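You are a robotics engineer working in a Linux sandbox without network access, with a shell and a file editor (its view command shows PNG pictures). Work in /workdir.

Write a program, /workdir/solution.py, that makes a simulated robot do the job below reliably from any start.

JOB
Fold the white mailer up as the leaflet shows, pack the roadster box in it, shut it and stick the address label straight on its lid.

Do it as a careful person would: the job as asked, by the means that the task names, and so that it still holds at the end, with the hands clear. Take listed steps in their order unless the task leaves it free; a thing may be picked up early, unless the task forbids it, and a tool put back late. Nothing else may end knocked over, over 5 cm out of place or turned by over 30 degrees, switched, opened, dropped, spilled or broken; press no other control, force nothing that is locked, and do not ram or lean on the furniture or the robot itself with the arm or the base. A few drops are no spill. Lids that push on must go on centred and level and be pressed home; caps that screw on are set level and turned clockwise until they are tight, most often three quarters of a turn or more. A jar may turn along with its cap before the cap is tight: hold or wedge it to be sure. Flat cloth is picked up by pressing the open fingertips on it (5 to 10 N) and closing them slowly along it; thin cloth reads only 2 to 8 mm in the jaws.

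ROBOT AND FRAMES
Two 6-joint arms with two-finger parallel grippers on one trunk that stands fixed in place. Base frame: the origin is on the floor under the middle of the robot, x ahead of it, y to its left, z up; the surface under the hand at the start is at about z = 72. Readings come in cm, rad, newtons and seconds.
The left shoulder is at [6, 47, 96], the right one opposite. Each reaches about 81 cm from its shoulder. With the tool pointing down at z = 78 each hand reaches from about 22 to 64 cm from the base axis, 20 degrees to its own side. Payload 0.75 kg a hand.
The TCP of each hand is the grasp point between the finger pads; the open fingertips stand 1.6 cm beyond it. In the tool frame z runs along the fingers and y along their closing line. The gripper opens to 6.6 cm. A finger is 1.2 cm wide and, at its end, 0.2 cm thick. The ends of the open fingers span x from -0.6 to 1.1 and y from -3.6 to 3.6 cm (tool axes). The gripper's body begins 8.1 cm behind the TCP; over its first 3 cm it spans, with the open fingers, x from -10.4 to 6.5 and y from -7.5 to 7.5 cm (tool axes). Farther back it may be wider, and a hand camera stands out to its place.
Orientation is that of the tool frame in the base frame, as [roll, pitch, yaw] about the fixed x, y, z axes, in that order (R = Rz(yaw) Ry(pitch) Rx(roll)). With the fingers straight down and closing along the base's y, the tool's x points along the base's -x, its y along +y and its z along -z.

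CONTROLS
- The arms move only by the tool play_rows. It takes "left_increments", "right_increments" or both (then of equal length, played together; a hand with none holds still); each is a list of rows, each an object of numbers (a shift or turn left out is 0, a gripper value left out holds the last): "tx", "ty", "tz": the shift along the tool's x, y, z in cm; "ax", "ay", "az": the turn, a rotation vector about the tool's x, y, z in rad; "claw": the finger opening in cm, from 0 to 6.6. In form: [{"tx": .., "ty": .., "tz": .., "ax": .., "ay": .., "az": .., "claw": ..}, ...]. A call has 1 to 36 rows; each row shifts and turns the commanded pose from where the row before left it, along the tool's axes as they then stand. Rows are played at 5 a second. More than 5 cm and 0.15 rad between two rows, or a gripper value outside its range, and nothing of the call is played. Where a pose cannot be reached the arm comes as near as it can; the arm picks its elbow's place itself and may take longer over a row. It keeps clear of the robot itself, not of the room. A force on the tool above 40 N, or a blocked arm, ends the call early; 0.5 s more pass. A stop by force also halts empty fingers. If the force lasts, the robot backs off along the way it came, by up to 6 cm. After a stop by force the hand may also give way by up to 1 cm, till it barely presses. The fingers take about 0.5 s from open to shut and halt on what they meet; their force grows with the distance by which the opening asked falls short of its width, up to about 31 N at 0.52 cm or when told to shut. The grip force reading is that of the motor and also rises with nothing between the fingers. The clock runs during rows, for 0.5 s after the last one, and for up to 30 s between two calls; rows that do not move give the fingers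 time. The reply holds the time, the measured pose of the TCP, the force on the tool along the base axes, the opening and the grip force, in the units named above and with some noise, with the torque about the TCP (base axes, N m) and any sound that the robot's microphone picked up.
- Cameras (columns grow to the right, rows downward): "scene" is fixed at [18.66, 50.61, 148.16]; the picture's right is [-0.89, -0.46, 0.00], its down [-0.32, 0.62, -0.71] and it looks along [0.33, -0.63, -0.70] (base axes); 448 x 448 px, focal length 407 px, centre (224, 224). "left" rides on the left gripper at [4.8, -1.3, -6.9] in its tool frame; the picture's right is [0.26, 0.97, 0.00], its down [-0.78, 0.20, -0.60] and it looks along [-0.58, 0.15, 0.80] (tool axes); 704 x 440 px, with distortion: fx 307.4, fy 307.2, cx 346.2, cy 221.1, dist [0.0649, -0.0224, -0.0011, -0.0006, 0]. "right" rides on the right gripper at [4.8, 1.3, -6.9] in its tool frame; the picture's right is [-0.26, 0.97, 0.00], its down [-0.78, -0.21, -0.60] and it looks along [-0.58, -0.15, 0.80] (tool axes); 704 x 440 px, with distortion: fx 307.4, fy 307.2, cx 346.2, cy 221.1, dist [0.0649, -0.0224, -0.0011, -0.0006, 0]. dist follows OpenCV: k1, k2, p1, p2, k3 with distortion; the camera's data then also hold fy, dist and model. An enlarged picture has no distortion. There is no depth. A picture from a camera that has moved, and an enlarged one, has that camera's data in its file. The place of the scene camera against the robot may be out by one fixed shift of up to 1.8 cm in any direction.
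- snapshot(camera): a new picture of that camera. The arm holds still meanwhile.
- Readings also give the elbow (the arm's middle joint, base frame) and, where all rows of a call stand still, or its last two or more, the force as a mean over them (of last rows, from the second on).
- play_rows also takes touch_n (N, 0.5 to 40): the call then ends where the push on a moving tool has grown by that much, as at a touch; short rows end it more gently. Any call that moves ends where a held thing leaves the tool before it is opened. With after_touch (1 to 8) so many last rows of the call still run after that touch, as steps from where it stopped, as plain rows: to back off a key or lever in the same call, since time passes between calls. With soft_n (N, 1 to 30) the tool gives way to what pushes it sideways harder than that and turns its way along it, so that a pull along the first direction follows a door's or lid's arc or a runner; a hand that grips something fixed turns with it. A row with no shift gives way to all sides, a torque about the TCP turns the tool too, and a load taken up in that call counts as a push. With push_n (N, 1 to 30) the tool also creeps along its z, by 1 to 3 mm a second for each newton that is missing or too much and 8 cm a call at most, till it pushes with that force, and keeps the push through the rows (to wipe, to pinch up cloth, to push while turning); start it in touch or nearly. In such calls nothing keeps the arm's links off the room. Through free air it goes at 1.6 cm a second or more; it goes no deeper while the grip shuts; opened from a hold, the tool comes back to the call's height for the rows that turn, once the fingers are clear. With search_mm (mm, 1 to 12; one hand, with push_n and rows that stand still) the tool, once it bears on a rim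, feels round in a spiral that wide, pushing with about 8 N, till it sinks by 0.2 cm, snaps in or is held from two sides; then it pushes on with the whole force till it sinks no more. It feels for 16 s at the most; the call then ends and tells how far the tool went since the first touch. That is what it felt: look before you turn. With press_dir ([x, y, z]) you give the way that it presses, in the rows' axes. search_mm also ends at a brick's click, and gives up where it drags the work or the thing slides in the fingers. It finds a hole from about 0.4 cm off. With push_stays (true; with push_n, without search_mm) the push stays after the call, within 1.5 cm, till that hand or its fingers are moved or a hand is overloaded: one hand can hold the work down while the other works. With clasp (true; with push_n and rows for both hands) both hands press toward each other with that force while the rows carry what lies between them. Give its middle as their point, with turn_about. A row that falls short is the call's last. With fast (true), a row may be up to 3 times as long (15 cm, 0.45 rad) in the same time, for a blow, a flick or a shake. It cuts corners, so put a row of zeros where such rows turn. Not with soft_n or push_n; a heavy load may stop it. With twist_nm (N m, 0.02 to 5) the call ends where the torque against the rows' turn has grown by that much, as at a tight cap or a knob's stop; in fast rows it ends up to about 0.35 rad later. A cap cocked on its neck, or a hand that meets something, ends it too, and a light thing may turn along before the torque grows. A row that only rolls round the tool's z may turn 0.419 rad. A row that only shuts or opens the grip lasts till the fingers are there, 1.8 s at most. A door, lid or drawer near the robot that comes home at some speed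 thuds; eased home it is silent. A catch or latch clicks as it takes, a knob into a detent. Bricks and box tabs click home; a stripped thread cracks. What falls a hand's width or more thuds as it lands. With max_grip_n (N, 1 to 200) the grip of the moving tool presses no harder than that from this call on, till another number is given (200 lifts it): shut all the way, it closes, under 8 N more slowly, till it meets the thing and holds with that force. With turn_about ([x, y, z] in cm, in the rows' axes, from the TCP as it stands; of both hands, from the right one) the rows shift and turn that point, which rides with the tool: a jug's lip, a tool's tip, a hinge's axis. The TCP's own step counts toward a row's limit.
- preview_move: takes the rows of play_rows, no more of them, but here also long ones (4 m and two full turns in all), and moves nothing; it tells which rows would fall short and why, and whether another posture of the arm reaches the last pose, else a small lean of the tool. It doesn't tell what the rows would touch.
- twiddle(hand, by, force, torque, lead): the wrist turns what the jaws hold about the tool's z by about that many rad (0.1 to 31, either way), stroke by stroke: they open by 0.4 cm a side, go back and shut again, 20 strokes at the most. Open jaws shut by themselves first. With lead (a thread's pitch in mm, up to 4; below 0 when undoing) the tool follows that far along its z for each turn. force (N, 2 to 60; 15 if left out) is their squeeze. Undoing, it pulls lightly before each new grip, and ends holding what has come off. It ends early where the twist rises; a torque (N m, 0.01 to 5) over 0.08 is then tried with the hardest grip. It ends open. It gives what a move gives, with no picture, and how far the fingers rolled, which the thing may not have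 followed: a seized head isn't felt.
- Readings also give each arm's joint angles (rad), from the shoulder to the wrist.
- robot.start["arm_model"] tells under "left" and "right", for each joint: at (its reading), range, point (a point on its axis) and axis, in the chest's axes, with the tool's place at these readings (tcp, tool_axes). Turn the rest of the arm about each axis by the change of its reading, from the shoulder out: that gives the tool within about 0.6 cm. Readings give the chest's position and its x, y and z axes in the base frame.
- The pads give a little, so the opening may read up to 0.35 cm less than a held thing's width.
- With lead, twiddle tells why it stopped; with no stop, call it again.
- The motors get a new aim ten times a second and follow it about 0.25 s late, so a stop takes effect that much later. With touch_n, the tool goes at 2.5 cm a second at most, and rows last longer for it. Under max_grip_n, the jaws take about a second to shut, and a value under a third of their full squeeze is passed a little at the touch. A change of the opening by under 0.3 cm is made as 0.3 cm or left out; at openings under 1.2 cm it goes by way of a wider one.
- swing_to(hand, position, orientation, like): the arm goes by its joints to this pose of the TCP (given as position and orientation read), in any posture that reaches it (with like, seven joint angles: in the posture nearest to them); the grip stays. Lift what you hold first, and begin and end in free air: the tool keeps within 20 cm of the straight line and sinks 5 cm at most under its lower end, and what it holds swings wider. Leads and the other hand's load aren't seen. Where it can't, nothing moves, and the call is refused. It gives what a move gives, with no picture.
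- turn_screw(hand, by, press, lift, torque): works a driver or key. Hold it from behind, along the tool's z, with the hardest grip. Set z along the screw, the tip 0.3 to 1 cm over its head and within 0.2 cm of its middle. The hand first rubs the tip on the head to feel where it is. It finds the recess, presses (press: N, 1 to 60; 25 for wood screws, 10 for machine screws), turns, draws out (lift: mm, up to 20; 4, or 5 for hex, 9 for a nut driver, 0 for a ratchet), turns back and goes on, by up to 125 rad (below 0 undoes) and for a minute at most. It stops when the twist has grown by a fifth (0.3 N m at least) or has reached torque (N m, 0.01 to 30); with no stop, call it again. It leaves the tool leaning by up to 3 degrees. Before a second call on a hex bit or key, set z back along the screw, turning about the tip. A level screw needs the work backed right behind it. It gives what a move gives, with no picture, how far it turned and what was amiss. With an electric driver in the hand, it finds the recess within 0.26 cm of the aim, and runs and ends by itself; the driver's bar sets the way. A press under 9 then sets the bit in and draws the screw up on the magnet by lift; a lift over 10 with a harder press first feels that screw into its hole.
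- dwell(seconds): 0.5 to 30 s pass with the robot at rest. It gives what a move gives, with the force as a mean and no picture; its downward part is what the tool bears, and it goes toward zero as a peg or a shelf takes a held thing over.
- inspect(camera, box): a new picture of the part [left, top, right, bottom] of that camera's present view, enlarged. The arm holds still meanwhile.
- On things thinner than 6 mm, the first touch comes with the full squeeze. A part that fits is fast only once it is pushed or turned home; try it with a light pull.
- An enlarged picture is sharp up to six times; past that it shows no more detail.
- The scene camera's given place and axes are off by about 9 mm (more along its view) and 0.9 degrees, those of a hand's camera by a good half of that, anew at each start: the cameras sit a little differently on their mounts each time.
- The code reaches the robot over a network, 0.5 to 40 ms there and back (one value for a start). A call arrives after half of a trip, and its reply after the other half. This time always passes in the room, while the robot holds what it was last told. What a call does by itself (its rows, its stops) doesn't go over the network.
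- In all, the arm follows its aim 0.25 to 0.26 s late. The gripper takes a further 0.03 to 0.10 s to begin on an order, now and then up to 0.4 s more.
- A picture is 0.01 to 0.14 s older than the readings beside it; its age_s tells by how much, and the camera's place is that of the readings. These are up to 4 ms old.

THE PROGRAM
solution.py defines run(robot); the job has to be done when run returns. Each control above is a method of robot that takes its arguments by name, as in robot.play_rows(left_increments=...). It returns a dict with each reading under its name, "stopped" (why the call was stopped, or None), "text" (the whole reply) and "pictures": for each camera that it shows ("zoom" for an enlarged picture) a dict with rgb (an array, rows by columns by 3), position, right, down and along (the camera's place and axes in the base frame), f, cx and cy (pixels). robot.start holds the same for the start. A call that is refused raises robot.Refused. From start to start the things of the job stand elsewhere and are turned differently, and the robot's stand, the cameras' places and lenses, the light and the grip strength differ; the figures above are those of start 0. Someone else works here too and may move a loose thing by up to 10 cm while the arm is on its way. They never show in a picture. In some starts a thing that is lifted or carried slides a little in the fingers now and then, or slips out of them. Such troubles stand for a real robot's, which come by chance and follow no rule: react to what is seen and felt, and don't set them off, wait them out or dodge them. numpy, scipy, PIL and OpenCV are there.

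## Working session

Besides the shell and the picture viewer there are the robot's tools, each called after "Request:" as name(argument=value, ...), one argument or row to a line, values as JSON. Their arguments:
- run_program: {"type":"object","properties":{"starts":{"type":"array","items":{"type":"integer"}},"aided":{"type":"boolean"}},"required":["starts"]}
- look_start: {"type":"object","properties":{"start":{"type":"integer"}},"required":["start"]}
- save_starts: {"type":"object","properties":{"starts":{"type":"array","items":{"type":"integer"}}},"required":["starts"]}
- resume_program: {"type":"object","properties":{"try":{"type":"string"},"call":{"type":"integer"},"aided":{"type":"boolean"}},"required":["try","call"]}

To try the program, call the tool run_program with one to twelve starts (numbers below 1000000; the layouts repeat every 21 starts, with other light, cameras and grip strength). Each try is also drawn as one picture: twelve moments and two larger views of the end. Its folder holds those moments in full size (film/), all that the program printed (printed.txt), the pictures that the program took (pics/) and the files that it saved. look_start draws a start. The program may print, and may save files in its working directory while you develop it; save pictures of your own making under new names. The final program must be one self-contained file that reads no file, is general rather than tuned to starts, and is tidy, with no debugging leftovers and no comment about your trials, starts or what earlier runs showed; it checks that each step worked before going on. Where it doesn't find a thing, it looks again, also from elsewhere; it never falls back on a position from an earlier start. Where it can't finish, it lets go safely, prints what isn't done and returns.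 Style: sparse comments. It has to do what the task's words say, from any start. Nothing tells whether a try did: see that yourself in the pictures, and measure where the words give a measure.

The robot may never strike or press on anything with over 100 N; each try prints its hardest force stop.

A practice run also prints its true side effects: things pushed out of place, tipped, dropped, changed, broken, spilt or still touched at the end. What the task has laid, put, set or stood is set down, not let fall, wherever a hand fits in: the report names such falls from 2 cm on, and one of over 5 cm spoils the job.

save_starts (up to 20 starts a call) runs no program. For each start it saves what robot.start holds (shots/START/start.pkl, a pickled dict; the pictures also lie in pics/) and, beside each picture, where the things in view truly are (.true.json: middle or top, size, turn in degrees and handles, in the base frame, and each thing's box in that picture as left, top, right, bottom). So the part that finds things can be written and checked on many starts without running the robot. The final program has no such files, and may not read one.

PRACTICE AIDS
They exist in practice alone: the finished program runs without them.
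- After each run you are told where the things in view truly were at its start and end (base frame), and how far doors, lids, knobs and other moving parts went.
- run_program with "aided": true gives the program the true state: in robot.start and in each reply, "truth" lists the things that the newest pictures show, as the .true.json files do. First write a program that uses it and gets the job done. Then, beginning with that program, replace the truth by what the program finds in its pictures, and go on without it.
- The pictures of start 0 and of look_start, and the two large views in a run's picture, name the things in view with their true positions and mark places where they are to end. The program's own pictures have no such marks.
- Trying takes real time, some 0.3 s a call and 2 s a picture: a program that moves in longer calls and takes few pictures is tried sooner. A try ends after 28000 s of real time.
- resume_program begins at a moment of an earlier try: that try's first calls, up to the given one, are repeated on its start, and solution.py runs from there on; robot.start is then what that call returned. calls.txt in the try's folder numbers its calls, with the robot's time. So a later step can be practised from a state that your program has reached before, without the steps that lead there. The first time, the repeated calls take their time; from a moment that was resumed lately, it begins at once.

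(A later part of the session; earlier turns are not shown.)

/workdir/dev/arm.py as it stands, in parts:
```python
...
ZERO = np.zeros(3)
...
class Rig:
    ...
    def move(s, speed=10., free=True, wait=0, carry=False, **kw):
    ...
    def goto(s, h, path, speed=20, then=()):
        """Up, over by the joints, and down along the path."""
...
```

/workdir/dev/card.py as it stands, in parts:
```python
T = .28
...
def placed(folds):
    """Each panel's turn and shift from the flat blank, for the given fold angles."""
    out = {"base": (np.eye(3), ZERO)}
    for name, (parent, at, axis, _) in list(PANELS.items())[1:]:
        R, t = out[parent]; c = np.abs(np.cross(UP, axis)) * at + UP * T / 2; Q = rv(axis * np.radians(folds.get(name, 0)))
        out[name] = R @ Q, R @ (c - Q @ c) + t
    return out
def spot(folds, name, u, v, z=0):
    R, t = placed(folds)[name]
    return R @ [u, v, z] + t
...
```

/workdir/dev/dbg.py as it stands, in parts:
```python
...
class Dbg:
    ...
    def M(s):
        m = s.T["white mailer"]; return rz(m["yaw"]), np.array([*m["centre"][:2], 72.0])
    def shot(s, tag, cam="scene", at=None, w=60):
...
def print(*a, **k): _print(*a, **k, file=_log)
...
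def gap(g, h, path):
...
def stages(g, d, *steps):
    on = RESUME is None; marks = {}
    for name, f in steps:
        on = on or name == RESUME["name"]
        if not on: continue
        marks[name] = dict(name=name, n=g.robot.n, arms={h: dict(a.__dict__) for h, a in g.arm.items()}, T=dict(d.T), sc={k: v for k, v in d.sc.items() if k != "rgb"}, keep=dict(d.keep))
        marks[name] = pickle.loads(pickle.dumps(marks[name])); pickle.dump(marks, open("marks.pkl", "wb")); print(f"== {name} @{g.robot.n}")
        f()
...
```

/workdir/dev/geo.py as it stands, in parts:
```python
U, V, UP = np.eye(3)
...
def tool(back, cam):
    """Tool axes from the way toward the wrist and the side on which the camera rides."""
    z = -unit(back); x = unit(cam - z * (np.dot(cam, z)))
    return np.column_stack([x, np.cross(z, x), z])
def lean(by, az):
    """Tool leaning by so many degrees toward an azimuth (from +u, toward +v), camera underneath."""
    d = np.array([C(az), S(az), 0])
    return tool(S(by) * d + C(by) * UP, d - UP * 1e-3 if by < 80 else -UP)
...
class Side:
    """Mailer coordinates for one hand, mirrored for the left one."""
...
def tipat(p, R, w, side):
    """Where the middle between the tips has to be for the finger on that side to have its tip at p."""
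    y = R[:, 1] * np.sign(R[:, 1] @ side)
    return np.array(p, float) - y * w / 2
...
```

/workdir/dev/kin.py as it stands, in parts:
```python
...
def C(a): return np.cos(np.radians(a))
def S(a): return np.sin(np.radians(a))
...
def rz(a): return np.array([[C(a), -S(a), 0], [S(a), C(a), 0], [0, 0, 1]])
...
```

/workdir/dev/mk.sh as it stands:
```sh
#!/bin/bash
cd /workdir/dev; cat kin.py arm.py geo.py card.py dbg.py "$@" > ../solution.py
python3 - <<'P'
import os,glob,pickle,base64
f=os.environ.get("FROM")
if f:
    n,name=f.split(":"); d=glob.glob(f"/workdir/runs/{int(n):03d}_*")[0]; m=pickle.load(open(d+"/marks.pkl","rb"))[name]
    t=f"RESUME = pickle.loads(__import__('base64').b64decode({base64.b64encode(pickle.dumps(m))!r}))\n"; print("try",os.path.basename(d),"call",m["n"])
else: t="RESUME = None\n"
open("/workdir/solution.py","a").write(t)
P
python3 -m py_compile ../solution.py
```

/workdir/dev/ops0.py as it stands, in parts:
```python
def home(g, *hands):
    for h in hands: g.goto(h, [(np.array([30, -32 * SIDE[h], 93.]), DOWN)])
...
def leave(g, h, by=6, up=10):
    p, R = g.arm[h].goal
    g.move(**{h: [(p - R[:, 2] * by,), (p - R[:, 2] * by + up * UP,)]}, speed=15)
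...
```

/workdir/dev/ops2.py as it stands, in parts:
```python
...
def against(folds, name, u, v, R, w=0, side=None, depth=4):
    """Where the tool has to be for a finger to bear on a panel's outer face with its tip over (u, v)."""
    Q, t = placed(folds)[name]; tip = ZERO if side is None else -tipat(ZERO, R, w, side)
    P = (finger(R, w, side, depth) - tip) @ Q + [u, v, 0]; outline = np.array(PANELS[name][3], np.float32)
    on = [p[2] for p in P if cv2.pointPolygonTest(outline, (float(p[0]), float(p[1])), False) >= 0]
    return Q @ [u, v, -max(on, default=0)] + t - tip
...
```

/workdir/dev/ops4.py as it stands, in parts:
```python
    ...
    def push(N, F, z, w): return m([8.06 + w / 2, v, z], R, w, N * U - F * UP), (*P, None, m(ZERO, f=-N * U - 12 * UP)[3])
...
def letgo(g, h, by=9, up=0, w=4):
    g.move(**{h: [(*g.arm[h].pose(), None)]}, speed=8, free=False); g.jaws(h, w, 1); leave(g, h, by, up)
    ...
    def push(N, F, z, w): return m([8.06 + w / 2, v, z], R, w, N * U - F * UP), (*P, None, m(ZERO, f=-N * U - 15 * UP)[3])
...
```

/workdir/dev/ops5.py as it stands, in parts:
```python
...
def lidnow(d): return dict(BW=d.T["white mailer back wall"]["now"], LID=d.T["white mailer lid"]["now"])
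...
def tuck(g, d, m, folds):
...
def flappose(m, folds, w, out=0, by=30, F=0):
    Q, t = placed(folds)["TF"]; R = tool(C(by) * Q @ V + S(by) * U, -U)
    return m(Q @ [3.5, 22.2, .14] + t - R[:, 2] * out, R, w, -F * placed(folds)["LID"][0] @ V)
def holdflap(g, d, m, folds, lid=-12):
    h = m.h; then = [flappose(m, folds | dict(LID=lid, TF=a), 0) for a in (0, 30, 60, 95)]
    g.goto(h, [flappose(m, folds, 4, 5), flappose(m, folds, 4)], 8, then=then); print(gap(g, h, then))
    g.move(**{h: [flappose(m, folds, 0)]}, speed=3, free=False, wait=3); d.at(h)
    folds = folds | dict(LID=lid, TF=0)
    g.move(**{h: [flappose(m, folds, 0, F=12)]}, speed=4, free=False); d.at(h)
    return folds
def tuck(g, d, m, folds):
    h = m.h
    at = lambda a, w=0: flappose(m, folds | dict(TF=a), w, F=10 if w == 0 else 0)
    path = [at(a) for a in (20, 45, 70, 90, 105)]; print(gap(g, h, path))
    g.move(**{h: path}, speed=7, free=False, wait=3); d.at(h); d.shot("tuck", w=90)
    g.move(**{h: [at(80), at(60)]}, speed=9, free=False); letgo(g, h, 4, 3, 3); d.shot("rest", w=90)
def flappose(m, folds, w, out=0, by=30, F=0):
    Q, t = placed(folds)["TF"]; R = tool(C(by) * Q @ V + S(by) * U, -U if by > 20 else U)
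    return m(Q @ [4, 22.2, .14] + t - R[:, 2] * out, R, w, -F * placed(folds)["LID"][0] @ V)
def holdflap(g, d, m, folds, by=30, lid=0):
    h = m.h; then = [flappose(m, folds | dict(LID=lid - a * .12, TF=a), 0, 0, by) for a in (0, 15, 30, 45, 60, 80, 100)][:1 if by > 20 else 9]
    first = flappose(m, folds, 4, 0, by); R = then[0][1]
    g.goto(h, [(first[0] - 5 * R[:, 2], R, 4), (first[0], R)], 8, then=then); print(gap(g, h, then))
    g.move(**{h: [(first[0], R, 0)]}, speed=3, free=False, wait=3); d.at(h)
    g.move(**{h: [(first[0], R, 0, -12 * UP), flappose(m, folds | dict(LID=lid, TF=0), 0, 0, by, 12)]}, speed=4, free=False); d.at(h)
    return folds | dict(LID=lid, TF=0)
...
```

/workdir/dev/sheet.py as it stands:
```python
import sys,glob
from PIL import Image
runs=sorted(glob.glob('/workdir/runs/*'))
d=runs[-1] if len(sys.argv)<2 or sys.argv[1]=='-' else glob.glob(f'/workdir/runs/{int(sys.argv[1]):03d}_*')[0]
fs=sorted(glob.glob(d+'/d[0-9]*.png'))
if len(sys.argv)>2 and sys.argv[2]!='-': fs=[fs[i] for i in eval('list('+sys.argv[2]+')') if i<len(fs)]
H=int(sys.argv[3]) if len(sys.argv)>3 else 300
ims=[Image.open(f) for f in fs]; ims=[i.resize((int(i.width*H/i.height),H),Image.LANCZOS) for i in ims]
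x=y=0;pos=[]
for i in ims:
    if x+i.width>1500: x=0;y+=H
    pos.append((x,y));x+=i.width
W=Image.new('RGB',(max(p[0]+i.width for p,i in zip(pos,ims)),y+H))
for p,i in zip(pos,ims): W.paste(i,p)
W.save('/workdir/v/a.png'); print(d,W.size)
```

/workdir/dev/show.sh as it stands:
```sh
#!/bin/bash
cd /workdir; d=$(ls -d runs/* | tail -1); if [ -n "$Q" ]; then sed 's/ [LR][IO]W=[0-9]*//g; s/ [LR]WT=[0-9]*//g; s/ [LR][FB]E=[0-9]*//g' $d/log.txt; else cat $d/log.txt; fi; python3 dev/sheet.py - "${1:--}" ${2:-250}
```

```bash
cd /workdir; Q=1 dev/show.sh - 230
```

```text
== close @342
stand 1.1 gap 5.0 body z 8.1 feeder 28.6 q4..6 [-0.5  0.9 -0.6] [-0.   1.4  0. ]
     l tip [-1.06  2.24 15.01] err [-0.06 -0.13  0.29] F [7.  4.4 4.5] w 3.08
[0] close: BW=90 FW=90 LLW=80 LID=15 RLW=83 TF=79 M=[35.7, -0.5, 72.1] -90.0 t0
     l tip [-1.03  0.13 13.54] err [-0.03 -0.12  0.42] F [5.9 2.3 5.5] w 2.52
[1] close: BW=90 FW=90 LLW=80 LID=27 RLW=83 TF=89 M=[35.7, -0.5, 72.1] -90.0 t0
     l tip [-1.02 -1.05 12.02] err [-0.02  0.34  0.79] F [6.  3.3 5.9] w 2.48
[2] close: BW=91 FW=90 LLW=81 LID=37 RLW=83 TF=92 M=[36.4, -0.6, 72.1] -90.0 t0
     l tip [-1.07 -1.73 11.26] err [0.03 1.24 1.74] F [ 1.   2.4 13.7] w 2.83
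[3] close: BW=91 FW=90 LLW=82 LID=38 RLW=84 TF=105 M=[36.4, -0.6, 72.1] -90.0 t0
     l tip [-1.43 -2.98  7.69] err [-0.33  0.46 -0.35] F [ 1.6 -0.9  4. ] w 2.97
[4] close: BW=91 FW=90 LLW=87 LID=67 RLW=88 TF=76 M=[37.7, -0.2, 72.1] -89.0 t0
     l tip [-1.19 -4.23  6.88] err [-0.4   0.66 -0.26] F [ 1.7 -0.8  3.6] w 2.97
[5] close: BW=91 FW=90 LLW=87 LID=72 RLW=88 TF=70 M=[38.2, -0.1, 72.1] -89.0 t0
     l tip [-1.12 -4.7   5.93] err [-0.42  0.74 -0.15] F [ 0.9 -0.6  3.1] w 3.29
[6] close: BW=91 FW=90 LLW=87 LID=77 RLW=88 TF=67 M=[38.3, -0.1, 72.1] -89.0 t0
     l tip [-0.71 -7.81  5.76] err [ 0.02 -0.1   0.  ] F [ 5.9  2.9 -0.9] w 5.49
[7] close: BW=92 FW=90 LLW=87 LID=75 RLW=88 TF=55 M=[36.0, -0.4, 72.2] -87.0 t0
     l tip [-1.33 -5.89  4.31] err [-0.13 -0.33 -0.32] F [ 0.7 -0.3  6.1] w 5.53
[8] close: BW=92 FW=90 LLW=87 LID=85 RLW=88 TF=48 M=[35.9, -0.3, 72.1] -87.0 t0
     l tip [-1.17 -5.8   4.11] err [-0.08 -0.29  0.33] F [-2.8 -4.2 27.6] w 5.56
[9] close: BW=92 FW=90 LLW=87 LID=86 RLW=88 TF=39 M=[35.9, -0.3, 72.1] -87.0 t0
[10] left: FW=90 LLW=87 LID=50 RLW=87 TF=46 M=[34.8, 0.0, 72.1] -86.0 t0
== end @371
/workdir/runs/089_start8 (1472, 690)
```

View /workdir/v/a.png

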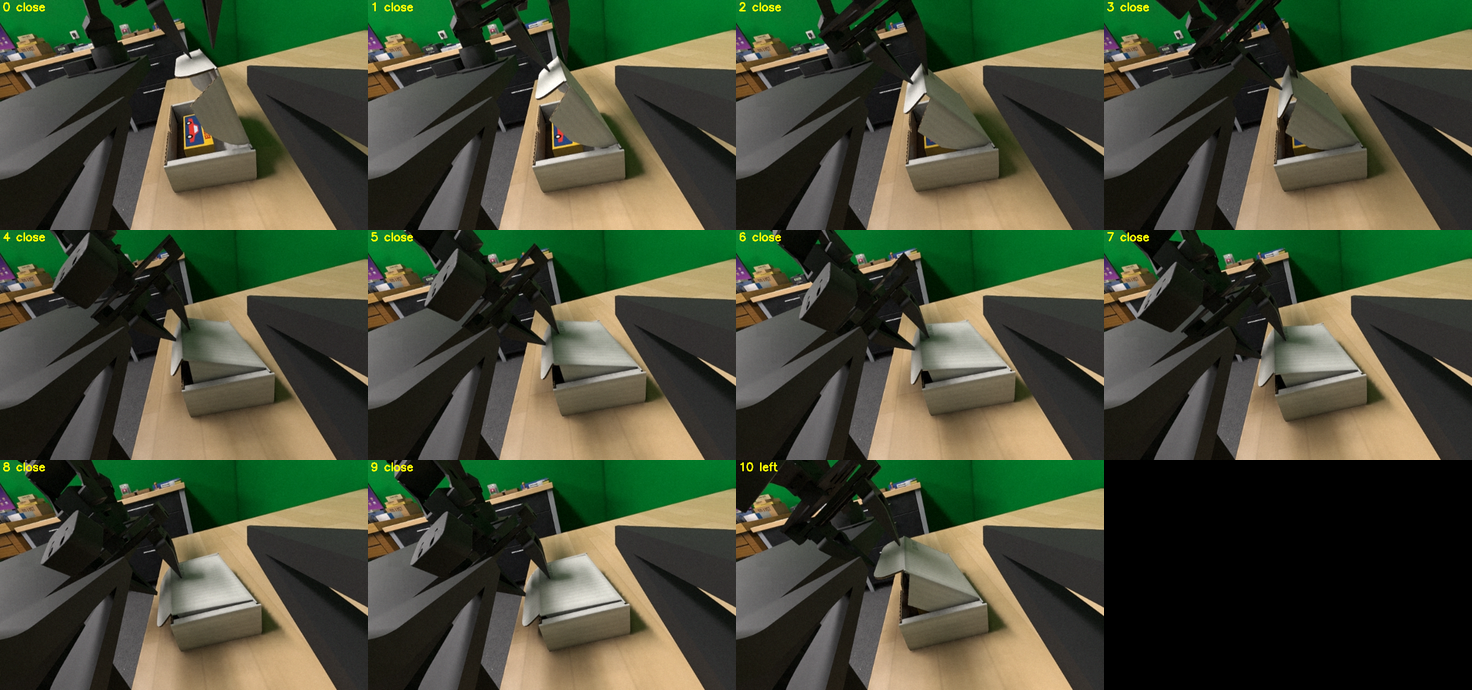

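```bash
cd /workdir/dev; cat >> ops5.py <<'E'
def backstop(g, d, m):
    R = lean(55, 30); p = np.array([4.5, 5.65, 2.8])
    g.goto(m.h, [m(p + [3, 4, 5], R, 0), m(p + [0, 1.5, 0], R), m(p, R)], 8); print(gap(g, m.h, [m(p, R)]))
def close(g, d, m, o, folds):
    h = m.h; P = g.arm[o.h].goal
    def at(lid, tf, F=0, G=0, wide=0, back=0):
        by = np.interp(lid, [20, 70], [10, 30]); R = tool([0, -S(by), C(by)], U); y = np.array([0, C(by), S(by)]); f = folds | dict(LID=lid, TF=tf)
        Q, t = placed(f)["LID"]; tip = spot(f, "TF", -.5, 22.55, 0)
        w = min(5, (Q.T @ (tip - t))[2] / -(Q[:, 2] @ y)) + wide; push = -F * Q[:, 1] + G * Q[:, 2]
        stop = max(0, push[1] + .3 * push[2]) * np.array([-.35, 1, 0])
        return m(tip + y * w / 2 - R[:, 2] * back, R, w, push + stop * U), (*P, None, m(ZERO, f=-stop)[3])
    def on(lid, G):
        R = tool([0, -S(25), C(25)], U); Q = placed(folds | dict(LID=lid))["LID"][0]
        return m(tipat(spot(folds | dict(LID=lid), "LID", -.5, 18.2, 0), R, 5.5, V), R, 5.5, G * Q[:, 2]), P
    def play(path): a, b = zip(*path); g.move(**{h: a, o.h: b}, speed=5, free=False); d.at(h); d.shot("close", w=70)
    l, a = folds["LID"], folds["TF"]
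    path = [at(l, a, 0, 0, 1.5), at(l + 6, 75, 4, 0, 1.2), at(12, 92, 7, 1, .6), at(25, 102, 9, 2), at(40, 108, 9, 4), at(52, 112, 9, 4), at(62, 114, 9, 3), at(68, 114, 9, 3), at(75, 112, 9, 3), on(77, 4), on(85, 8), on(91, 16)]
    g.goto(h, [at(l, a - 12, 0, 0, 1.5, 2)[0]], then=[x[0] for x in path]); print(gap(g, h, [x[0] for x in path]))
    play(path[:4])
    for x in path[4:]: play([x])
    leave(g, h, 4, 3); d.shot("left", w=70)
def wing(g, d, m, folds):
    h = m.h; arm = g.arm[h]
    def at(e, w=5, s=2.8, back=0):
        R = lean(55, np.interp(e, [0, 90], [22, 8]))
        return m(against(folds | dict(RLW=e), "RLW", 7.71 + s, 16.2, R, w, -V) - R[:, 2] * back, R, w)
    path = [at(e) for e in (-18, 10, 35, 60, 80, 100)] + [at(120, 3.8), at(135, 2.7)]
    g.goto(h, [at(-18, 5, 3.2, 5)], then=path); print(gap(g, h, path))
    g.move(**{h: path[:1]}, speed=10)
    g.move(**{h: path[1:]}, speed=6, free=False); d.at(h); d.shot("wing", cam=h)
    g.move(**{h: [(*at(150, 1.8)[:2], 0)]}, speed=3, free=False, wait=8); d.at(h); d.shot("wing", cam=h)
    g.move(**{h: [at(125, 4), at(100), at(80), at(72, 5, 2.9, 6)]}, speed=8, free=False); d.shot("rest", w=80)
E
cat > e17.py <<'E'
def go(g, d):
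    L = lambda: Side(d.M(), -1); Rr = lambda: Side(d.M(), 1); g.high = 21
    def left(): f = holdflap(g, d, Rr(), lidnow(d), 30, 6); wing(g, d, L(), f); letgo(g, "right", 6, 0, 3); home(g, "right"); d.shot("left", w=80)
    def right(): d.keep["f"] = f = holdflap(g, d, L(), lidnow(d), 6); wing(g, d, Rr(), f); home(g, "right")
    def shutlid(): backstop(g, d, Rr()); close(g, d, L(), Rr(), lidnow(d) | dict(TF=d.T["white mailer tuck flap"]["now"])); leave(g, "right", 6, 4); home(g, "left", "right"); d.shot("end", w=70)
    stages(g, d, ("left", left), ("right", right), ("tuck", lambda: tuck(g, d, L(), d.keep["f"])), ("close", shutlid), ("end", lambda: 0))
E
cd ..; FROM=83:left dev/mk.sh ops0.py ops1.py ops2.py ops3.py ops4.py ops5.py e17.py
```

```text
try 083_start8 call 292
```

Request:
resume_program(
  try="083_start8",
  call=292,
  aided=true,
)

```text
start 8: the program ran to its end; ended at 539 s after 82 calls; force stops 0; side effects: none; picture: runs/090_start8/film.png
truly, at the start (base frame, cm): white mailer middle [37.9, -1.5, 72.1], turned -85.0 degrees; roadster box middle [53.6, 31.9, 73.7], turned 41.0 degrees; white mailer inside top [38.3, -1.5, 72.3], turned -85.0 degrees; address label middle [52.9, -34.6, 79.5], turned -79.0 degrees; white mailer left outer wall middle [36.9, 9.7, 72.1], turned to -0.0 degrees (shut 90.0, open 0.0); white mailer left wall top middle [36.6, 12.4, 72.1], turned to 0.0 degrees (shut 90.0, open 0.0); white mailer left front ear middle [29.4, 8.5, 72.1], turned to -0.0 degrees (shut 90.0, open 0.0); white mailer left inner wall middle [36.4, 15.1, 72.1], turned to 0.0 degrees (shut 90.0, open 0.0); white mailer left back ear middle [44.4, 9.9, 72.1], turned to 0.0 degrees (shut 90.0, open 0.0);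 white mailer right front ear middle [31.3, -12.9, 72.1], turned to -0.0 degrees (shut 90.0, open 0.0); white mailer front wall middle [30.3, -2.2, 72.1], turned to 0.0 degrees (shut 90.0, open 0.0); white mailer right outer wall middle [38.9, -12.7, 72.1], turned to -0.0 degrees (shut 90.0, open 0.0); white mailer right wall top middle [39.1, -15.4, 72.1], turned to 0.0 degrees (shut 90.0, open 0.0); white mailer right inner wall middle [39.4, -18.1, 72.1], turned to 0.0 degrees (shut 90.0, open 0.0); white mailer back wall middle [45.5, -0.8, 72.1], turned to -0.0 degrees (shut 90.0, open 0.0); white mailer left lid wing middle [52.2, 9.2, 72.1], turned to 0.0 degrees (shut 90.0, open 0.0)
truly, at the end (base frame, cm): white mailer middle [30.5, -0.6, 72.2], turned -96.0 degrees; address label middle [52.9, -34.6, 79.5], turned -79.0 degrees; white mailer back wall middle [35.7, -1.2, 74.6], turned to 90.8 degrees (shut 90.0, open 0.0); white mailer right back ear middle [32.6, -9.4, 74.4], turned to 89.5 degrees (shut 90.0, open 0.0); white mailer tuck flap middle [25.9, -0.2, 78.5], turned to 100.7 degrees (shut 90.0, open 0.0); white mailer right wall top middle [29.7, -9.1, 76.9], turned to 95.1 degrees (shut 90.0, open 0.0); white mailer right outer wall middle [29.6, -9.4, 74.6], turned to 89.5 degrees (shut 90.0, open 0.0); white mailer lid middle [30.9, -0.7, 78.7], turned to 68.6 degrees (shut 90.0, open 0.0); white mailer right lid wing middle [30.0, -10.0, 79.1], turned to -10.8 degrees (shut 90.0, open 0.0); white mailer front wall middle [25.3, -0.1, 74.5], turned to 88.7 degrees (shut 90.0, open 0.0); white mailer left outer wall middle [31.5, 8.2, 74.6], turned to 89.4 degrees (shut 90.0, open 0.0); white mailer left front ear middle [28.4, 8.1, 74.5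], turned to 89.4 degrees (shut 90.0, open 0.0); label feeder middle [57.1, -33.7, 75.7], turned -79.0 degrees; mailer leaflet middle [79.8, -14.0, 85.3], turned -88.0 degrees
truly, parts that move: white mailer left outer wall turns from 90 (shut) to 0 (open) degrees: -0 at the start, -0 to 89.4 on the way, 89.4 at the end; white mailer left wall top turns from 90 (shut) to 0 (open) degrees: 0 at the start, 0 to 89 on the way, 88.9 at the end; white mailer left front ear turns from 90 (shut) to 0 (open) degrees: -0 at the start, -0 to 89.4 on the way, 89.4 at the end; white mailer left inner wall turns from 90 (shut) to 0 (open) degrees: 0 at the start, 0 to 90.2 on the way, 90.2 at the end; white mailer left back ear turns from 90 (shut) to 0 (open) degrees: 0 at the start, 0 to 89.5 on the way, 89.4 at the end; white mailer right front ear turns from 90 (shut) to 0 (open) degrees: -0 at the start, -0 to 89.4 on the way, 89.4 at the end; white mailer front wall turns from 90 (shut) to 0 (open) degrees: 0 at the start, 0 to 90 on the way, 88.7 at the end; white mailer right outer wall turns from 90 (shut) to 0 (open) degrees: -0 at the start, -0 to 89.5 on the way, 89.5 at the end
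```

```bash
cd /workdir; Q=1 dev/show.sh - 200
```

```text
== left @292
stand 81.0 gap 27.0 body z 20.4 feeder 19.3 q4..6 [0.4 0.7 2.1] [0.4 0.7 2.1]
     r tip [ 3.85  8.83 16.64] err [-0.15 -0.02  0.1 ] F [ 4.  -4.3  3.2] w 0.21
     r tip [ 4.28  4.08 16.95] err [ 0.28  0.08 -0.07] F [-7.5  4.7  4.9] w 0.17
stand 18.1 gap 10.1 body z 9.9 feeder 36.1 q4..6 [ 1.2  0.9 -2.2] [ 1.4  1.2 -2.1]
     l tip [-6.03  3.84 10.75] err [-0.22  0.13 -0.06] F [-5.  -4.5  3. ] w 2.69
[0] wing: BW=91 FW=89 LLW=122 LID=6 TF=1 M=[35.9, -0.6, 72.1] -90.0 t0
     l tip [-6.33  4.18 10.78] err [-0.45  0.55 -0.09] F [-8.1 -3.2  1.9] w 0.42
[1] wing: BW=91 FW=89 LLW=172 LID=3 TF=4 M=[35.5, -0.6, 72.1] -90.0 t0
[2] rest: BW=91 LLW=96 LID=3 TF=3 M=[35.5, -0.6, 72.1] -90.0 t0
[3] left: BW=91 FW=89 LLW=96 LID=-1 TF=5 M=[35.4, -0.6, 72.1] -91.0 t0
== right @316
stand -0.8 gap 18.1 body z 7.6 feeder 32.0 q4..6 [-1.8  0.8 -0.7] [0.2 1.3 1. ]
     l tip [-4.12  5.14 16.73] err [-0.12 -0.02 -0.35] F [-4.3 -2.9  0.5] w 0.17
     l tip [-4.12  4.88 16.74] err [-0.12 -0.02 -0.34] F [6.3 5.4 8. ] w 0.17
stand 18.1 gap 3.1 body z 10.2 feeder 9.1 q4..6 [ 1.1  0.8 -2.2] [ 1.4  1.2 -2.1]
     r tip [ 6.98  5.64 10.98] err [ 1.18  1.5  -0.05] F [16.1 -0.9  4.3] w 2.73
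[4] wing: BW=91 LLW=96 LID=-9 RLW=35 TF=8 M=[33.8, 0.5, 72.2] -94.0 t0
     r tip [ 6.76  7.22 10.74] err [ 0.7   1.   -0.31] F [11.  -0.2  2.3] w 0.0
[5] wing: BW=90 FW=90 LLW=96 LID=-9 RLW=36 TF=9 M=[33.8, 0.6, 72.2] -93.0 t0
[6] rest: BW=90 LLW=96 LID=-9 RLW=21 TF=8 M=[33.0, -0.5, 72.2] -92.0 t0
== tuck @337
stand -3.1 gap 18.0 body z 7.6 feeder 33.9 q4..6 [-1.8  0.8 -0.6] [-0.   1.3  1. ]
     l tip [-4.07  4.93 14.96] err [-0.07 -0.15  0.01] F [-4.2 -1.  14.4] w 0.17
[7] tuck: BW=90 FW=90 LLW=96 LID=-7 RLW=21 TF=97 M=[33.1, -0.6, 72.2] -91.0 t0
[8] rest: BW=90 FW=90 LLW=96 LID=-2 RLW=21 TF=50 M=[33.1, -0.5, 72.1] -91.0 t0
== close @344
stand 16.8 gap 12.3 body z 1.9 feeder 8.3 q4..6 [ 1.1  1.1 -2.2] [ 1.1  1.1 -2.2]
stand -1.5 gap 3.9 body z 8.2 feeder 28.9 q4..6 [-0.5  0.9 -0.6] [-0.   1.4  0.1]
     l tip [ 0.52  0.33 13.71] err [0.02 0.03 0.56] F [4.8 0.6 6.6] w 2.48
[9] close: BW=90 FW=90 LLW=96 LID=29 RLW=21 TF=80 M=[33.1, -0.7, 72.1] -92.0 t0
     l tip [ 0.36 -1.63 11.75] err [ 0.03 -0.28  0.5 ] F [ 3.3 -1.2  6.9] w 2.52
[10] close: BW=90 FW=90 LLW=96 LID=44 RLW=16 TF=88 M=[33.2, -0.8, 72.1] -92.0 t0
     l tip [ 0.36 -2.75  9.94] err [ 0.11 -0.4   0.39] F [-0.9 -6.2  7.1] w 2.62
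[11] close: BW=91 FW=90 LLW=96 LID=56 RLW=1 TF=89 M=[33.4, -0.9, 72.2] -92.0 t0
     l tip [ 0.32 -3.39  8.32] err [ 0.16 -0.37  0.25] F [ -3.7 -10.5  11.9] w 2.8
[12] close: BW=91 FW=90 LLW=96 LID=66 RLW=-7 TF=94 M=[33.4, -0.9, 72.1] -93.0 t0
     l tip [ 0.55 -3.36  7.34] err [ 0.33 -0.17  0.16] F [ 2.2 -6.1  5.1] w 2.83
[13] close: BW=91 FW=90 LLW=96 LID=67 RLW=-8 TF=106 M=[33.4, -0.9, 72.2] -93.0 t0
     l tip [ 0.26 -3.11  6.01] err [ 0.04  0.14 -0.1 ] F [ 0.6 -6.8  3.7] w 3.18
[14] close: BW=91 FW=90 LLW=96 LID=75 RLW=-15 TF=116 M=[33.4, -0.7, 72.1] -95.0 t0
     l tip [ 0.66 -5.4   5.87] err [-0.02 -0.03  0.09] F [ 5.3  5.7 -2.1] w 5.46
[15] close: BW=91 FW=89 LLW=96 LID=71 RLW=-12 TF=103 M=[30.6, -0.7, 72.2] -96.0 t0
  ! 367 left hand out of reach, approached as far as the arm can: row 2 (row 2: the arm would meet the robot's body; short by 1.5 cm and 0.017 rad)
     l tip [ 0.47 -2.63  5.81] err [-0.03  0.14  1.15] F [ 1.8  3.2 12.9] w 5.42
[16] close: BW=91 FW=89 LLW=96 LID=71 RLW=-12 TF=102 M=[30.5, -0.7, 72.2] -96.0 t0
  ! 369 left hand out of reach, approached as far as the arm can: row 1 (row 1: the arm would meet the robot's body; short by 0.9 cm and 0.017 rad)
     l tip [ 0.47 -2.53  5.82] err [-0.02  0.18  2.  ] F [ 2.3  3.7 12.4] w 5.42
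[17] close: BW=91 FW=89 LLW=96 LID=71 RLW=-12 TF=102 M=[30.5, -0.7, 72.2] -96.0 t0
STOPPED the left hand did not get there 
     l tip [ 1.35 -3.99 14.12] err [0.71 0.42 3.68] F [-0.6 -0.1 -3. ] w 5.49
     r tip [3.64 7.95 2.49] err [ 0.12 -0.64 -0.31] F [ 0.5 -0.1  1.9] w 0.0
[18] stop: BW=91 FW=89 LLW=96 LID=69 RLW=-11 TF=101 M=[30.5, -0.6, 72.2] -96.0 t0
[19] stop: BW=91 FW=89 LID=69 RLW=-11 TF=101 M=[30.5, -0.6, 72.2] -96.0 t0
[20] stop: BW=91 FW=89 LID=69 RLW=-11 TF=101 M=[30.5, -0.6, 72.2] -96.0 t0
/workdir/runs/090_start8 (1400, 800)
```

View /workdir/v/a.png

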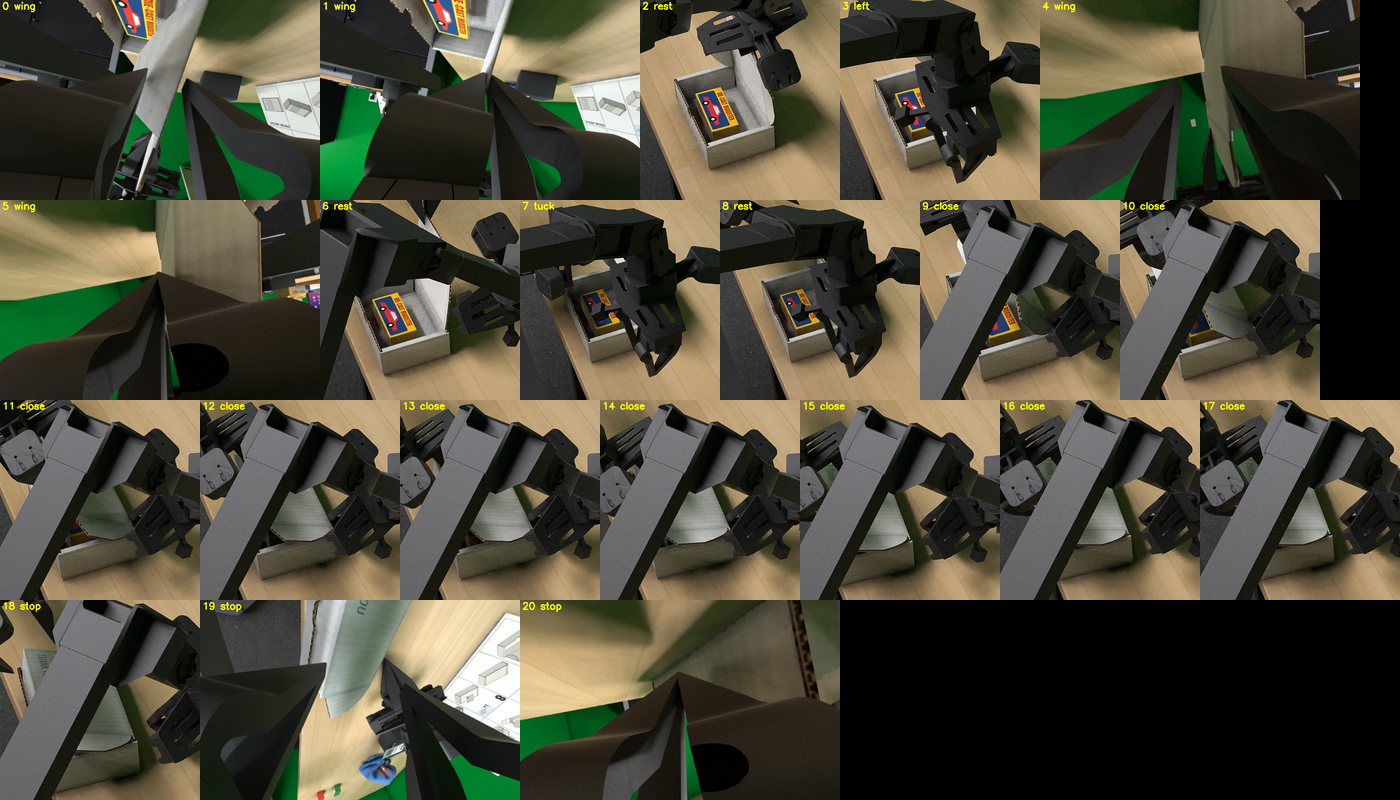

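```bash
cd /workdir/dev; cat >> ops5.py <<'E'
WORK = rz(-90), np.array([37, 0, 72.])
def holdflap(g, d, m, folds, by=30, lid=0):
    h = m.h; then = [flappose(m, folds | dict(LID=lid - a * .12, TF=a), 0, 0, by) for a in (0, 15, 30, 45, 60, 80, 100)][:1 if by > 20 else 9]
    first = flappose(m, folds, 4, 0, by); R = then[0][1]
    g.goto(h, [(first[0] - 5 * R[:, 2], R, 4), (first[0], R)], 8, then=then); print(gap(g, h, then))
    g.move(**{h: [(first[0], R, 0)]}, speed=3, free=False, wait=3); d.at(h)
    g.move(**{h: [(first[0], R, 0, -12 * UP), flappose(m, folds | dict(LID=lid, TF=0), 0, 0, by, 12)]}, speed=4, free=False); d.at(h)
    folds = folds | dict(LID=lid, TF=0); m = Side(WORK, m.sign)
    g.move(**{h: [g.arm[h].goal, flappose(m, folds, 0, 0, by), flappose(m, folds, 0, 0, by, 14)]}, speed=4, free=False); d.at(h); d.shot("held", w=80)
    return folds
def wing(g, d, m, o, folds):
    h = m.h; arm = g.arm[h]; P = *g.arm[o.h].goal, None; F0 = g.arm[o.h].f
    def at(e, F=4.5, w=5, s=3, back=0):
        R = lean(55, np.interp(e, [0, 90], [22, 8])); f = folds | dict(RLW=e)
        x = m(against(f, "RLW", 7.71 + s, 16.2, R, w, -V) - R[:, 2] * back, R, w, F * placed(f)["RLW"][0][:, 2])
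        return x, (*P, F0 - x[3])
    def play(path, **kw): a, b = zip(*path); g.move(**{h: a, o.h: b}, free=False, **kw); d.at(h); d.shot("wing", cam=h)
    path = [at(-18, 0), at(10, 2), at(35), at(60), at(80), at(100), at(120, 4, 3.8), at(135, 2, 2.7)]
    g.goto(h, [at(-18, 0, 5, 3.2, 5)[0]], then=[x[0] for x in path])
    g.move(**{h: path[0][:1]}, speed=10)
    play(path[1:4], speed=6); play(path[4:], speed=6)
    play([at(162, 0, 1.1)], speed=2, wait=5)
    play([at(125, 0, 4), at(100, 0), at(80, 0), at(76, 0, 5, 3, 6)], speed=8)
def close(g, d, m, o, folds):
    h = m.h; P = g.arm[o.h].goal
    def at(lid, tf, F=0, G=0, wide=0, back=0):
        by = np.interp(lid, [20, 70], [10, 28]); R = tool([0, -S(by), C(by)], U); y = np.array([0, C(by), S(by)]); f = folds | dict(LID=lid, TF=tf)
        Q, t = placed(f)["LID"]; tip = spot(f, "TF", -.5, 22.45, 0)
        w = min(5, (Q.T @ (tip - t))[2] / -(Q[:, 2] @ y)) + wide; push = -F * Q[:, 1] + G * Q[:, 2]
        stop = max(0, push[1] + .3 * push[2]) * np.array([-.35, 1, 0])
        return m(tip + y * w / 2 - R[:, 2] * back, R, w, push + stop * U), (*P, None, m(ZERO, f=-stop)[3])
    def play(path, **kw): a, b = zip(*path); g.move(**{h: a, o.h: b}, speed=5, free=False, **kw); d.at(h); d.shot("close", w=70)
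    l, a = folds["LID"], folds["TF"]
    path = [at(l, a, 0, 0, 1.5), at(l + 6, 75, 4, 0, 1.2), at(12, 92, 8, 1, .6), at(25, 104, 10, 1), at(40, 112, 10, 1), at(52, 116, 10, 1), at(62, 116, 10, 1), at(68, 116, 10, 2), at(77, 112, 9, 3), at(77, 98, 0, 2, 1), at(77, 92, 0, 0, 1.5, 4)]
    g.goto(h, [at(l, a - 12, 0, 0, 1.5, 2)[0]], then=[x[0] for x in path]); print(gap(g, h, [x[0] for x in path]))
    play(path[:4])
    for x in path[4:]: play([x])
    R = tool([0, -S(12), C(12)], U); p = np.array([-.5, -3.9, 5.1])
    g.move(**{h: [m(p + [0, .4, 6], R, 0)]}, speed=8, wait=2)
    for z, F in ((2.5, 3), (1, 5), (0, 8), (0, 16), (0, 24)): g.move(**{h: [m(p + [0, z * .1, z], R, 0, -F * UP)]}, speed=4, free=False, wait=2); d.at(h); d.shot(f"press {F}", w=70)
    leave(g, h, 4, 3); d.shot("left", w=70)
E
sed -i 's/wing(g, d, L(), f)/wing(g, d, L(), Rr(), f)/; s/wing(g, d, Rr(), f)/wing(g, d, Rr(), L(), f)/' e17.py
cd ..; FROM=83:left dev/mk.sh ops0.py ops1.py ops2.py ops3.py ops4.py ops5.py e17.py
```

```text
try 083_start8 call 292
```

Request:
resume_program(
  try="083_start8",
  call=292,
  aided=true,
)

```text
start 8: the program ran to its end; ended at 567 s after 105 calls; force stops 0; side effects: parcel lid is still touched; parcel flap is still touched; parcel car does not stay where it was left; parcel does not stay where it was left; picture: runs/091_start8/film.png
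truly, at the start (base frame, cm): white mailer middle [37.9, -1.5, 72.1], turned -85.0 degrees; roadster box middle [53.6, 31.9, 73.7], turned 41.0 degrees; white mailer inside top [38.3, -1.5, 72.3], turned -85.0 degrees; address label middle [52.9, -34.6, 79.5], turned -79.0 degrees; white mailer left outer wall middle [36.9, 9.7, 72.1], turned to -0.0 degrees (shut 90.0, open 0.0); white mailer left wall top middle [36.6, 12.4, 72.1], turned to 0.0 degrees (shut 90.0, open 0.0); white mailer left front ear middle [29.4, 8.5, 72.1], turned to -0.0 degrees (shut 90.0, open 0.0); white mailer left inner wall middle [36.4, 15.1, 72.1], turned to 0.0 degrees (shut 90.0, open 0.0); white mailer left back ear middle [44.4, 9.9, 72.1], turned to 0.0 degrees (shut 90.0, open 0.0); white mailer right front ear middle [31.3, -12.9, 72.1], turned to -0.0 degrees (shut 90.0, open 0.0); white mailer front wall middle [30.3, -2.2, 72.1], turned to 0.0 degrees (shut 90.0, open 0.0); white mailer right outer wall middle [38.9, -12.7, 72.1], turned to -0.0 degrees (shut 90.0, open 0.0); white mailer right wall top middle [39.1, -15.4, 72.1], turned to 0.0 degrees (shut 90.0, open 0.0); white mailer right inner wall middle [39.4, -18.1, 72.1], turned to 0.0 degrees (shut 90.0, open 0.0); white mailer back wall middle [45.5, -0.8, 72.1], turned to -0.0 degrees (shut 90.0, open 0.0); white mailer left lid wing middle [52.2, 9.2, 72.1], turned to 0.0 degrees (shut 90.0, open 0.0)
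truly, at the end (base frame, cm): white mailer middle [29.0, 26.0, 85.8], turned 0.0 degrees; roadster box middle [29.0, 26.0, 87.7], turned 0.0 degrees; address label middle [52.9, -34.6, 79.5], turned -79.0 degrees; white mailer lid middle [29.2, 32.2, 95.1], turned to 1.9 degrees (shut 90.0, open 0.0); white mailer tuck flap middle [29.4, 32.2, 98.1], turned to 172.0 degrees (shut 90.0, open 0.0); white mailer back wall middle [29.0, 31.5, 87.6], turned to 89.6 degrees (shut 90.0, open 0.0); white mailer right lid wing middle [36.8, 30.5, 95.1], turned to 94.5 degrees (shut 90.0, open 0.0); white mailer left lid wing middle [21.5, 30.4, 95.6], turned to 87.9 degrees (shut 90.0, open 0.0); white mailer right wall top middle [37.6, 26.6, 90.3], turned to 90.2 degrees (shut 90.0, open 0.0); white mailer right inner wall middle [37.2, 26.3, 88.0], turned to 88.9 degrees (shut 90.0, open 0.0); white mailer right outer wall middle [37.9, 26.3, 87.9], turned to 89.4 degrees (shut 90.0, open 0.0); white mailer left wall top middle [20.6, 26.5, 90.9], turned to 88.6 degrees (shut 90.0, open 0.0); white mailer front wall middle [29.1, 21.0, 88.8], turned to 89.6 degrees (shut 90.0, open 0.0); white mailer left outer wall middle [20.2, 26.2, 88.5], turned to 89.4 degrees (shut 90.0, open 0.0); white mailer right front ear middle [37.6, 23.3, 88.1], turned to 89.4 degrees (shut 90.0, open 0.0); label feeder middle [57.1, -33.7, 75.7], turned -79.0 degrees
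truly, parts that move: white mailer left outer wall turns from 90 (shut) to 0 (open) degrees: -0 at the start, -0 to 89.4 on the way, 89.4 at the end; white mailer left wall top turns from 90 (shut) to 0 (open) degrees: 0 at the start, 0 to 89 on the way, 88.6 at the end; white mailer left front ear turns from 90 (shut) to 0 (open) degrees: -0 at the start, -0 to 89.4 on the way, 89.4 at the end; white mailer left inner wall turns from 90 (shut) to 0 (open) degrees: 0 at the start, 0 to 90.6 on the way, 90.6 at the end; white mailer left back ear turns from 90 (shut) to 0 (open) degrees: 0 at the start, 0 to 89.5 on the way, 89.4 at the end; white mailer right front ear turns from 90 (shut) to 0 (open) degrees: -0 at the start, -0 to 89.4 on the way, 89.4 at the end; white mailer front wall turns from 90 (shut) to 0 (open) degrees: 0 at the start, 0 to 89.6 on the way, 89.6 at the end; white mailer right outer wall turns from 90 (shut) to 0 (open) degrees: -0 at the start, -0 to 89.4 on the way, 89.4 at the end
```

```bash
cd /workdir; Q=1 dev/show.sh - 170
```

```text
== left @292
stand 81.0 gap 27.0 body z 20.4 feeder 19.3 q4..6 [0.4 0.7 2.1] [0.4 0.7 2.1]
     r tip [ 3.85  8.89 16.71] err [-0.15  0.04  0.17] F [ 4.2 -4.2  3.4] w 0.21
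     r tip [ 4.21  4.07 17.09] err [0.21 0.07 0.07] F [-7.7  4.8  5.3] w 0.17
     r tip [ 3.84  5.41 17.17] err [-0.07 -0.22  0.16] F [-4.4 -0.7 15. ] w 0.17
[0] held: BW=91 FW=89 LLW=1 LID=-6 TF=12 M=[34.8, 0.1, 72.2] -89.0 t0
     l tip [-8.88  4.48 10.89] err [ 0.22 -0.24  0.09] F [ 0.8  6.5 -3.4] w 5.11
[1] wing: BW=91 FW=89 LLW=58 LID=-8 TF=13 M=[34.2, -0.5, 72.2] -85.0 t0
     l tip [-5.87  5.03 11.05] err [0.08 0.41 0.25] F [-5.9 -4.1  1.8] w 2.73
[2] wing: BW=91 FW=89 LLW=129 LID=-7 TF=13 M=[34.3, -0.4, 72.2] -86.0 t0
     l tip [-5.28  5.44 10.94] err [-0.18  0.65  0.01] F [-3.6 -0.3  1.7] w 1.12
[3] wing: BW=91 FW=89 LLW=161 LID=-9 TF=13 M=[34.2, -0.5, 72.2] -86.0 t0
     l tip [-13.52   6.49  14.2 ] err [ 0.05 -0.01  0.01] F [ 2.2  4.8 -2.4] w 5.04
[4] wing: BW=91 LLW=88 LID=-9 TF=14 M=[34.5, -0.4, 72.2] -87.0 t0
[5] left: BW=91 FW=89 LLW=88 LID=-7 TF=8 M=[34.5, -0.4, 72.1] -88.0 t0
== right @320
stand -1.8 gap 18.2 body z 7.6 feeder 32.2 q4..6 [-1.7  0.8 -0.7] [0.2 1.4 1. ]
     l tip [-3.86  6.5  16.98] err [ 0.14  0.02 -0.03] F [0.9 3.3 9.6] w 0.17
     l tip [-3.95  4.96 17.08] err [0.05 0.02 0.  ] F [8.6 6.2 5.8] w 0.17
     l tip [-4.18  7.52 16.99] err [-0.04 -0.07 -0.08] F [ 5.1  1.5 16.2] w 0.17
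[6] held: BW=91 FW=89 LLW=88 LID=-8 TF=8 M=[35.5, 0.1, 72.2] -89.0 t0
     r tip [ 8.85  5.06 11.07] err [-0.26 -0.1   0.04] F [-0.4  5.9 -3.8] w 4.97
[7] wing: BW=91 LLW=88 LID=-12 RLW=59 TF=12 M=[34.9, 0.6, 72.2] -93.0 t0
     r tip [ 5.86  5.46 11.16] err [0.04 0.44 0.13] F [ 6.2 -4.3  2. ] w 2.69
[8] wing: BW=91 FW=90 LLW=88 LID=-11 RLW=134 TF=11 M=[34.9, 0.5, 72.1] -93.0 t0
     r tip [ 4.82  5.7  10.93] err [-0.07  0.29 -0.13] F [ 0.9 -1.1 -1. ] w 0.91
[9] wing: BW=92 FW=90 LLW=88 LID=-10 RLW=172 TF=9 M=[34.9, 0.5, 72.1] -93.0 t0
     r tip [13.23  7.15 14.4 ] err [-0.02  0.03 -0.07] F [-2.   4.1 -3. ] w 5.0
[10] wing: BW=92 LLW=88 LID=-10 RLW=95 TF=9 M=[34.9, 0.5, 72.1] -93.0 t0
== tuck @345
stand -1.1 gap 19.2 body z 7.6 feeder 33.4 q4..6 [-1.9  0.7 -0.7] [-0.   1.3  1.1]
     l tip [-3.9   4.84 14.94] err [ 0.1  -0.27 -0.01] F [-3.5 -1.6 13. ] w 0.17
[11] tuck: BW=90 FW=90 LLW=88 LID=-10 RLW=95 TF=99 M=[34.9, 0.5, 72.1] -92.0 t0
[12] rest: BW=90 FW=90 LLW=88 LID=-5 RLW=95 TF=51 M=[34.8, 0.6, 72.1] -93.0 t0
== close @352
stand 18.0 gap 12.2 body z 1.9 feeder 8.4 q4..6 [ 1.1  1.1 -2.2] [ 1.1  1.1 -2.2]
stand 2.2 gap 3.8 body z 9.6 feeder 28.8 q4..6 [-0.5  0.9 -0.7] [-0.   1.4 -0. ]
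     l tip [ 0.36  0.45 13.62] err [-0.14  0.15  0.53] F [3.5 1.1 6.6] w 2.42
[13] close: BW=90 FW=90 LLW=88 LID=26 RLW=95 TF=95 M=[34.7, 0.6, 72.1] -94.0 t0
     l tip [ 0.39 -0.9  11.88] err [-0.12  0.27  0.71] F [ 3.  -1.1  6.4] w 2.42
[14] close: BW=91 FW=90 LLW=88 LID=38 RLW=95 TF=113 M=[34.7, 0.6, 72.1] -94.0 t0
     l tip [ 0.47 -1.36 10.42] err [-0.06  0.69  0.92] F [ 2.7 -0.   5.6] w 2.45
[15] close: BW=91 FW=90 LLW=88 LID=41 RLW=95 TF=125 M=[34.7, 0.6, 72.1] -94.0 t0
     l tip [ 0.55 -1.8   8.47] err [0.01 0.78 0.41] F [-0.  -2.6  7.4] w 2.66
[16] close: BW=92 FW=90 LLW=88 LID=52 RLW=95 TF=134 M=[34.6, 0.6, 72.1] -94.0 t0
     l tip [ 0.51 -1.8   7.66] err [-0.03  0.84  0.49] F [ 1.7 -2.2  7.2] w 2.83
[17] close: BW=92 FW=90 LLW=88 LID=57 RLW=95 TF=136 M=[34.5, 0.6, 72.1] -95.0 t0
     l tip [ 0.56 -1.77  6.32] err [-0.02  0.82  0.52] F [ 0.2 -2.9  7. ] w 3.5
[18] close: BW=92 FW=90 LLW=88 LID=66 RLW=95 TF=133 M=[34.4, 0.6, 72.1] -95.0 t0
     l tip [ 0.47 -2.6   6.24] err [-0.1  -0.08  0.15] F [ 3.4  2.9 -1.9] w 4.48
[19] close: BW=92 FW=90 LLW=88 LID=64 RLW=95 TF=122 M=[33.6, 0.8, 72.1] -94.0 t0
     l tip [ 0.74 -3.61  9.78] err [ 0.04 -0.02 -0.  ] F [ 5.6  3.1 -2.1] w 5.14
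[20] close: BW=92 FW=90 LLW=88 LID=38 RLW=95 TF=75 M=[32.1, 1.0, 72.1] -93.0 t0
     l tip [ 0.71 -0.57  7.63] err [-0.05  0.36  0.03] F [ 2.7  3.7 11.3] w 0.77
[21] press 3: BW=91 FW=90 LLW=88 LID=12 RLW=95 TF=172 M=[27.4, 1.3, 72.1] -93.0 t0
     l tip [0.79 4.45 7.74] err [-0.03  0.82  1.64] F [-7.3  0.3 24.2] w 0.24
[22] press 5: BW=91 FW=90 LLW=88 LID=7 RLW=95 TF=172 M=[27.0, 1.3, 72.2] -93.0 t0
     l tip [0.88 5.37 7.67] err [0.09 1.45 2.57] F [-9.   1.8 30. ] w 0.24
[23] press 8: BW=90 FW=90 LLW=88 LID=16 RLW=95 TF=172 M=[27.0, 1.2, 72.8] -93.0 t7
     l tip [0.84 5.34 7.64] err [0.15 1.42 2.54] F [-5.2  5.  36.3] w 0.28
[24] press 16: BW=90 FW=90 LLW=88 LID=16 RLW=95 TF=172 M=[27.0, 1.2, 72.8] -93.0 t7
     l tip [0.9  4.87 7.53] err [0.21 0.95 2.43] F [-6.4  1.5 38.9] w 0.24
[25] press 24: BW=90 FW=90 LLW=88 LID=8 RLW=95 TF=172 M=[26.9, 1.1, 72.2] -92.0 t0
[26] left: BW=90 FW=90 LLW=88 LID=6 RLW=95 TF=172 M=[25.1, 1.4, 76.4] -91.0 t1
[27] end: BW=90 FW=90 LLW=88 LID=2 RLW=94 TF=172 M=[29.0, 26.0, 85.8] 0.0 t7
== end @397
/workdir/runs/091_start8 (1428, 680)
```

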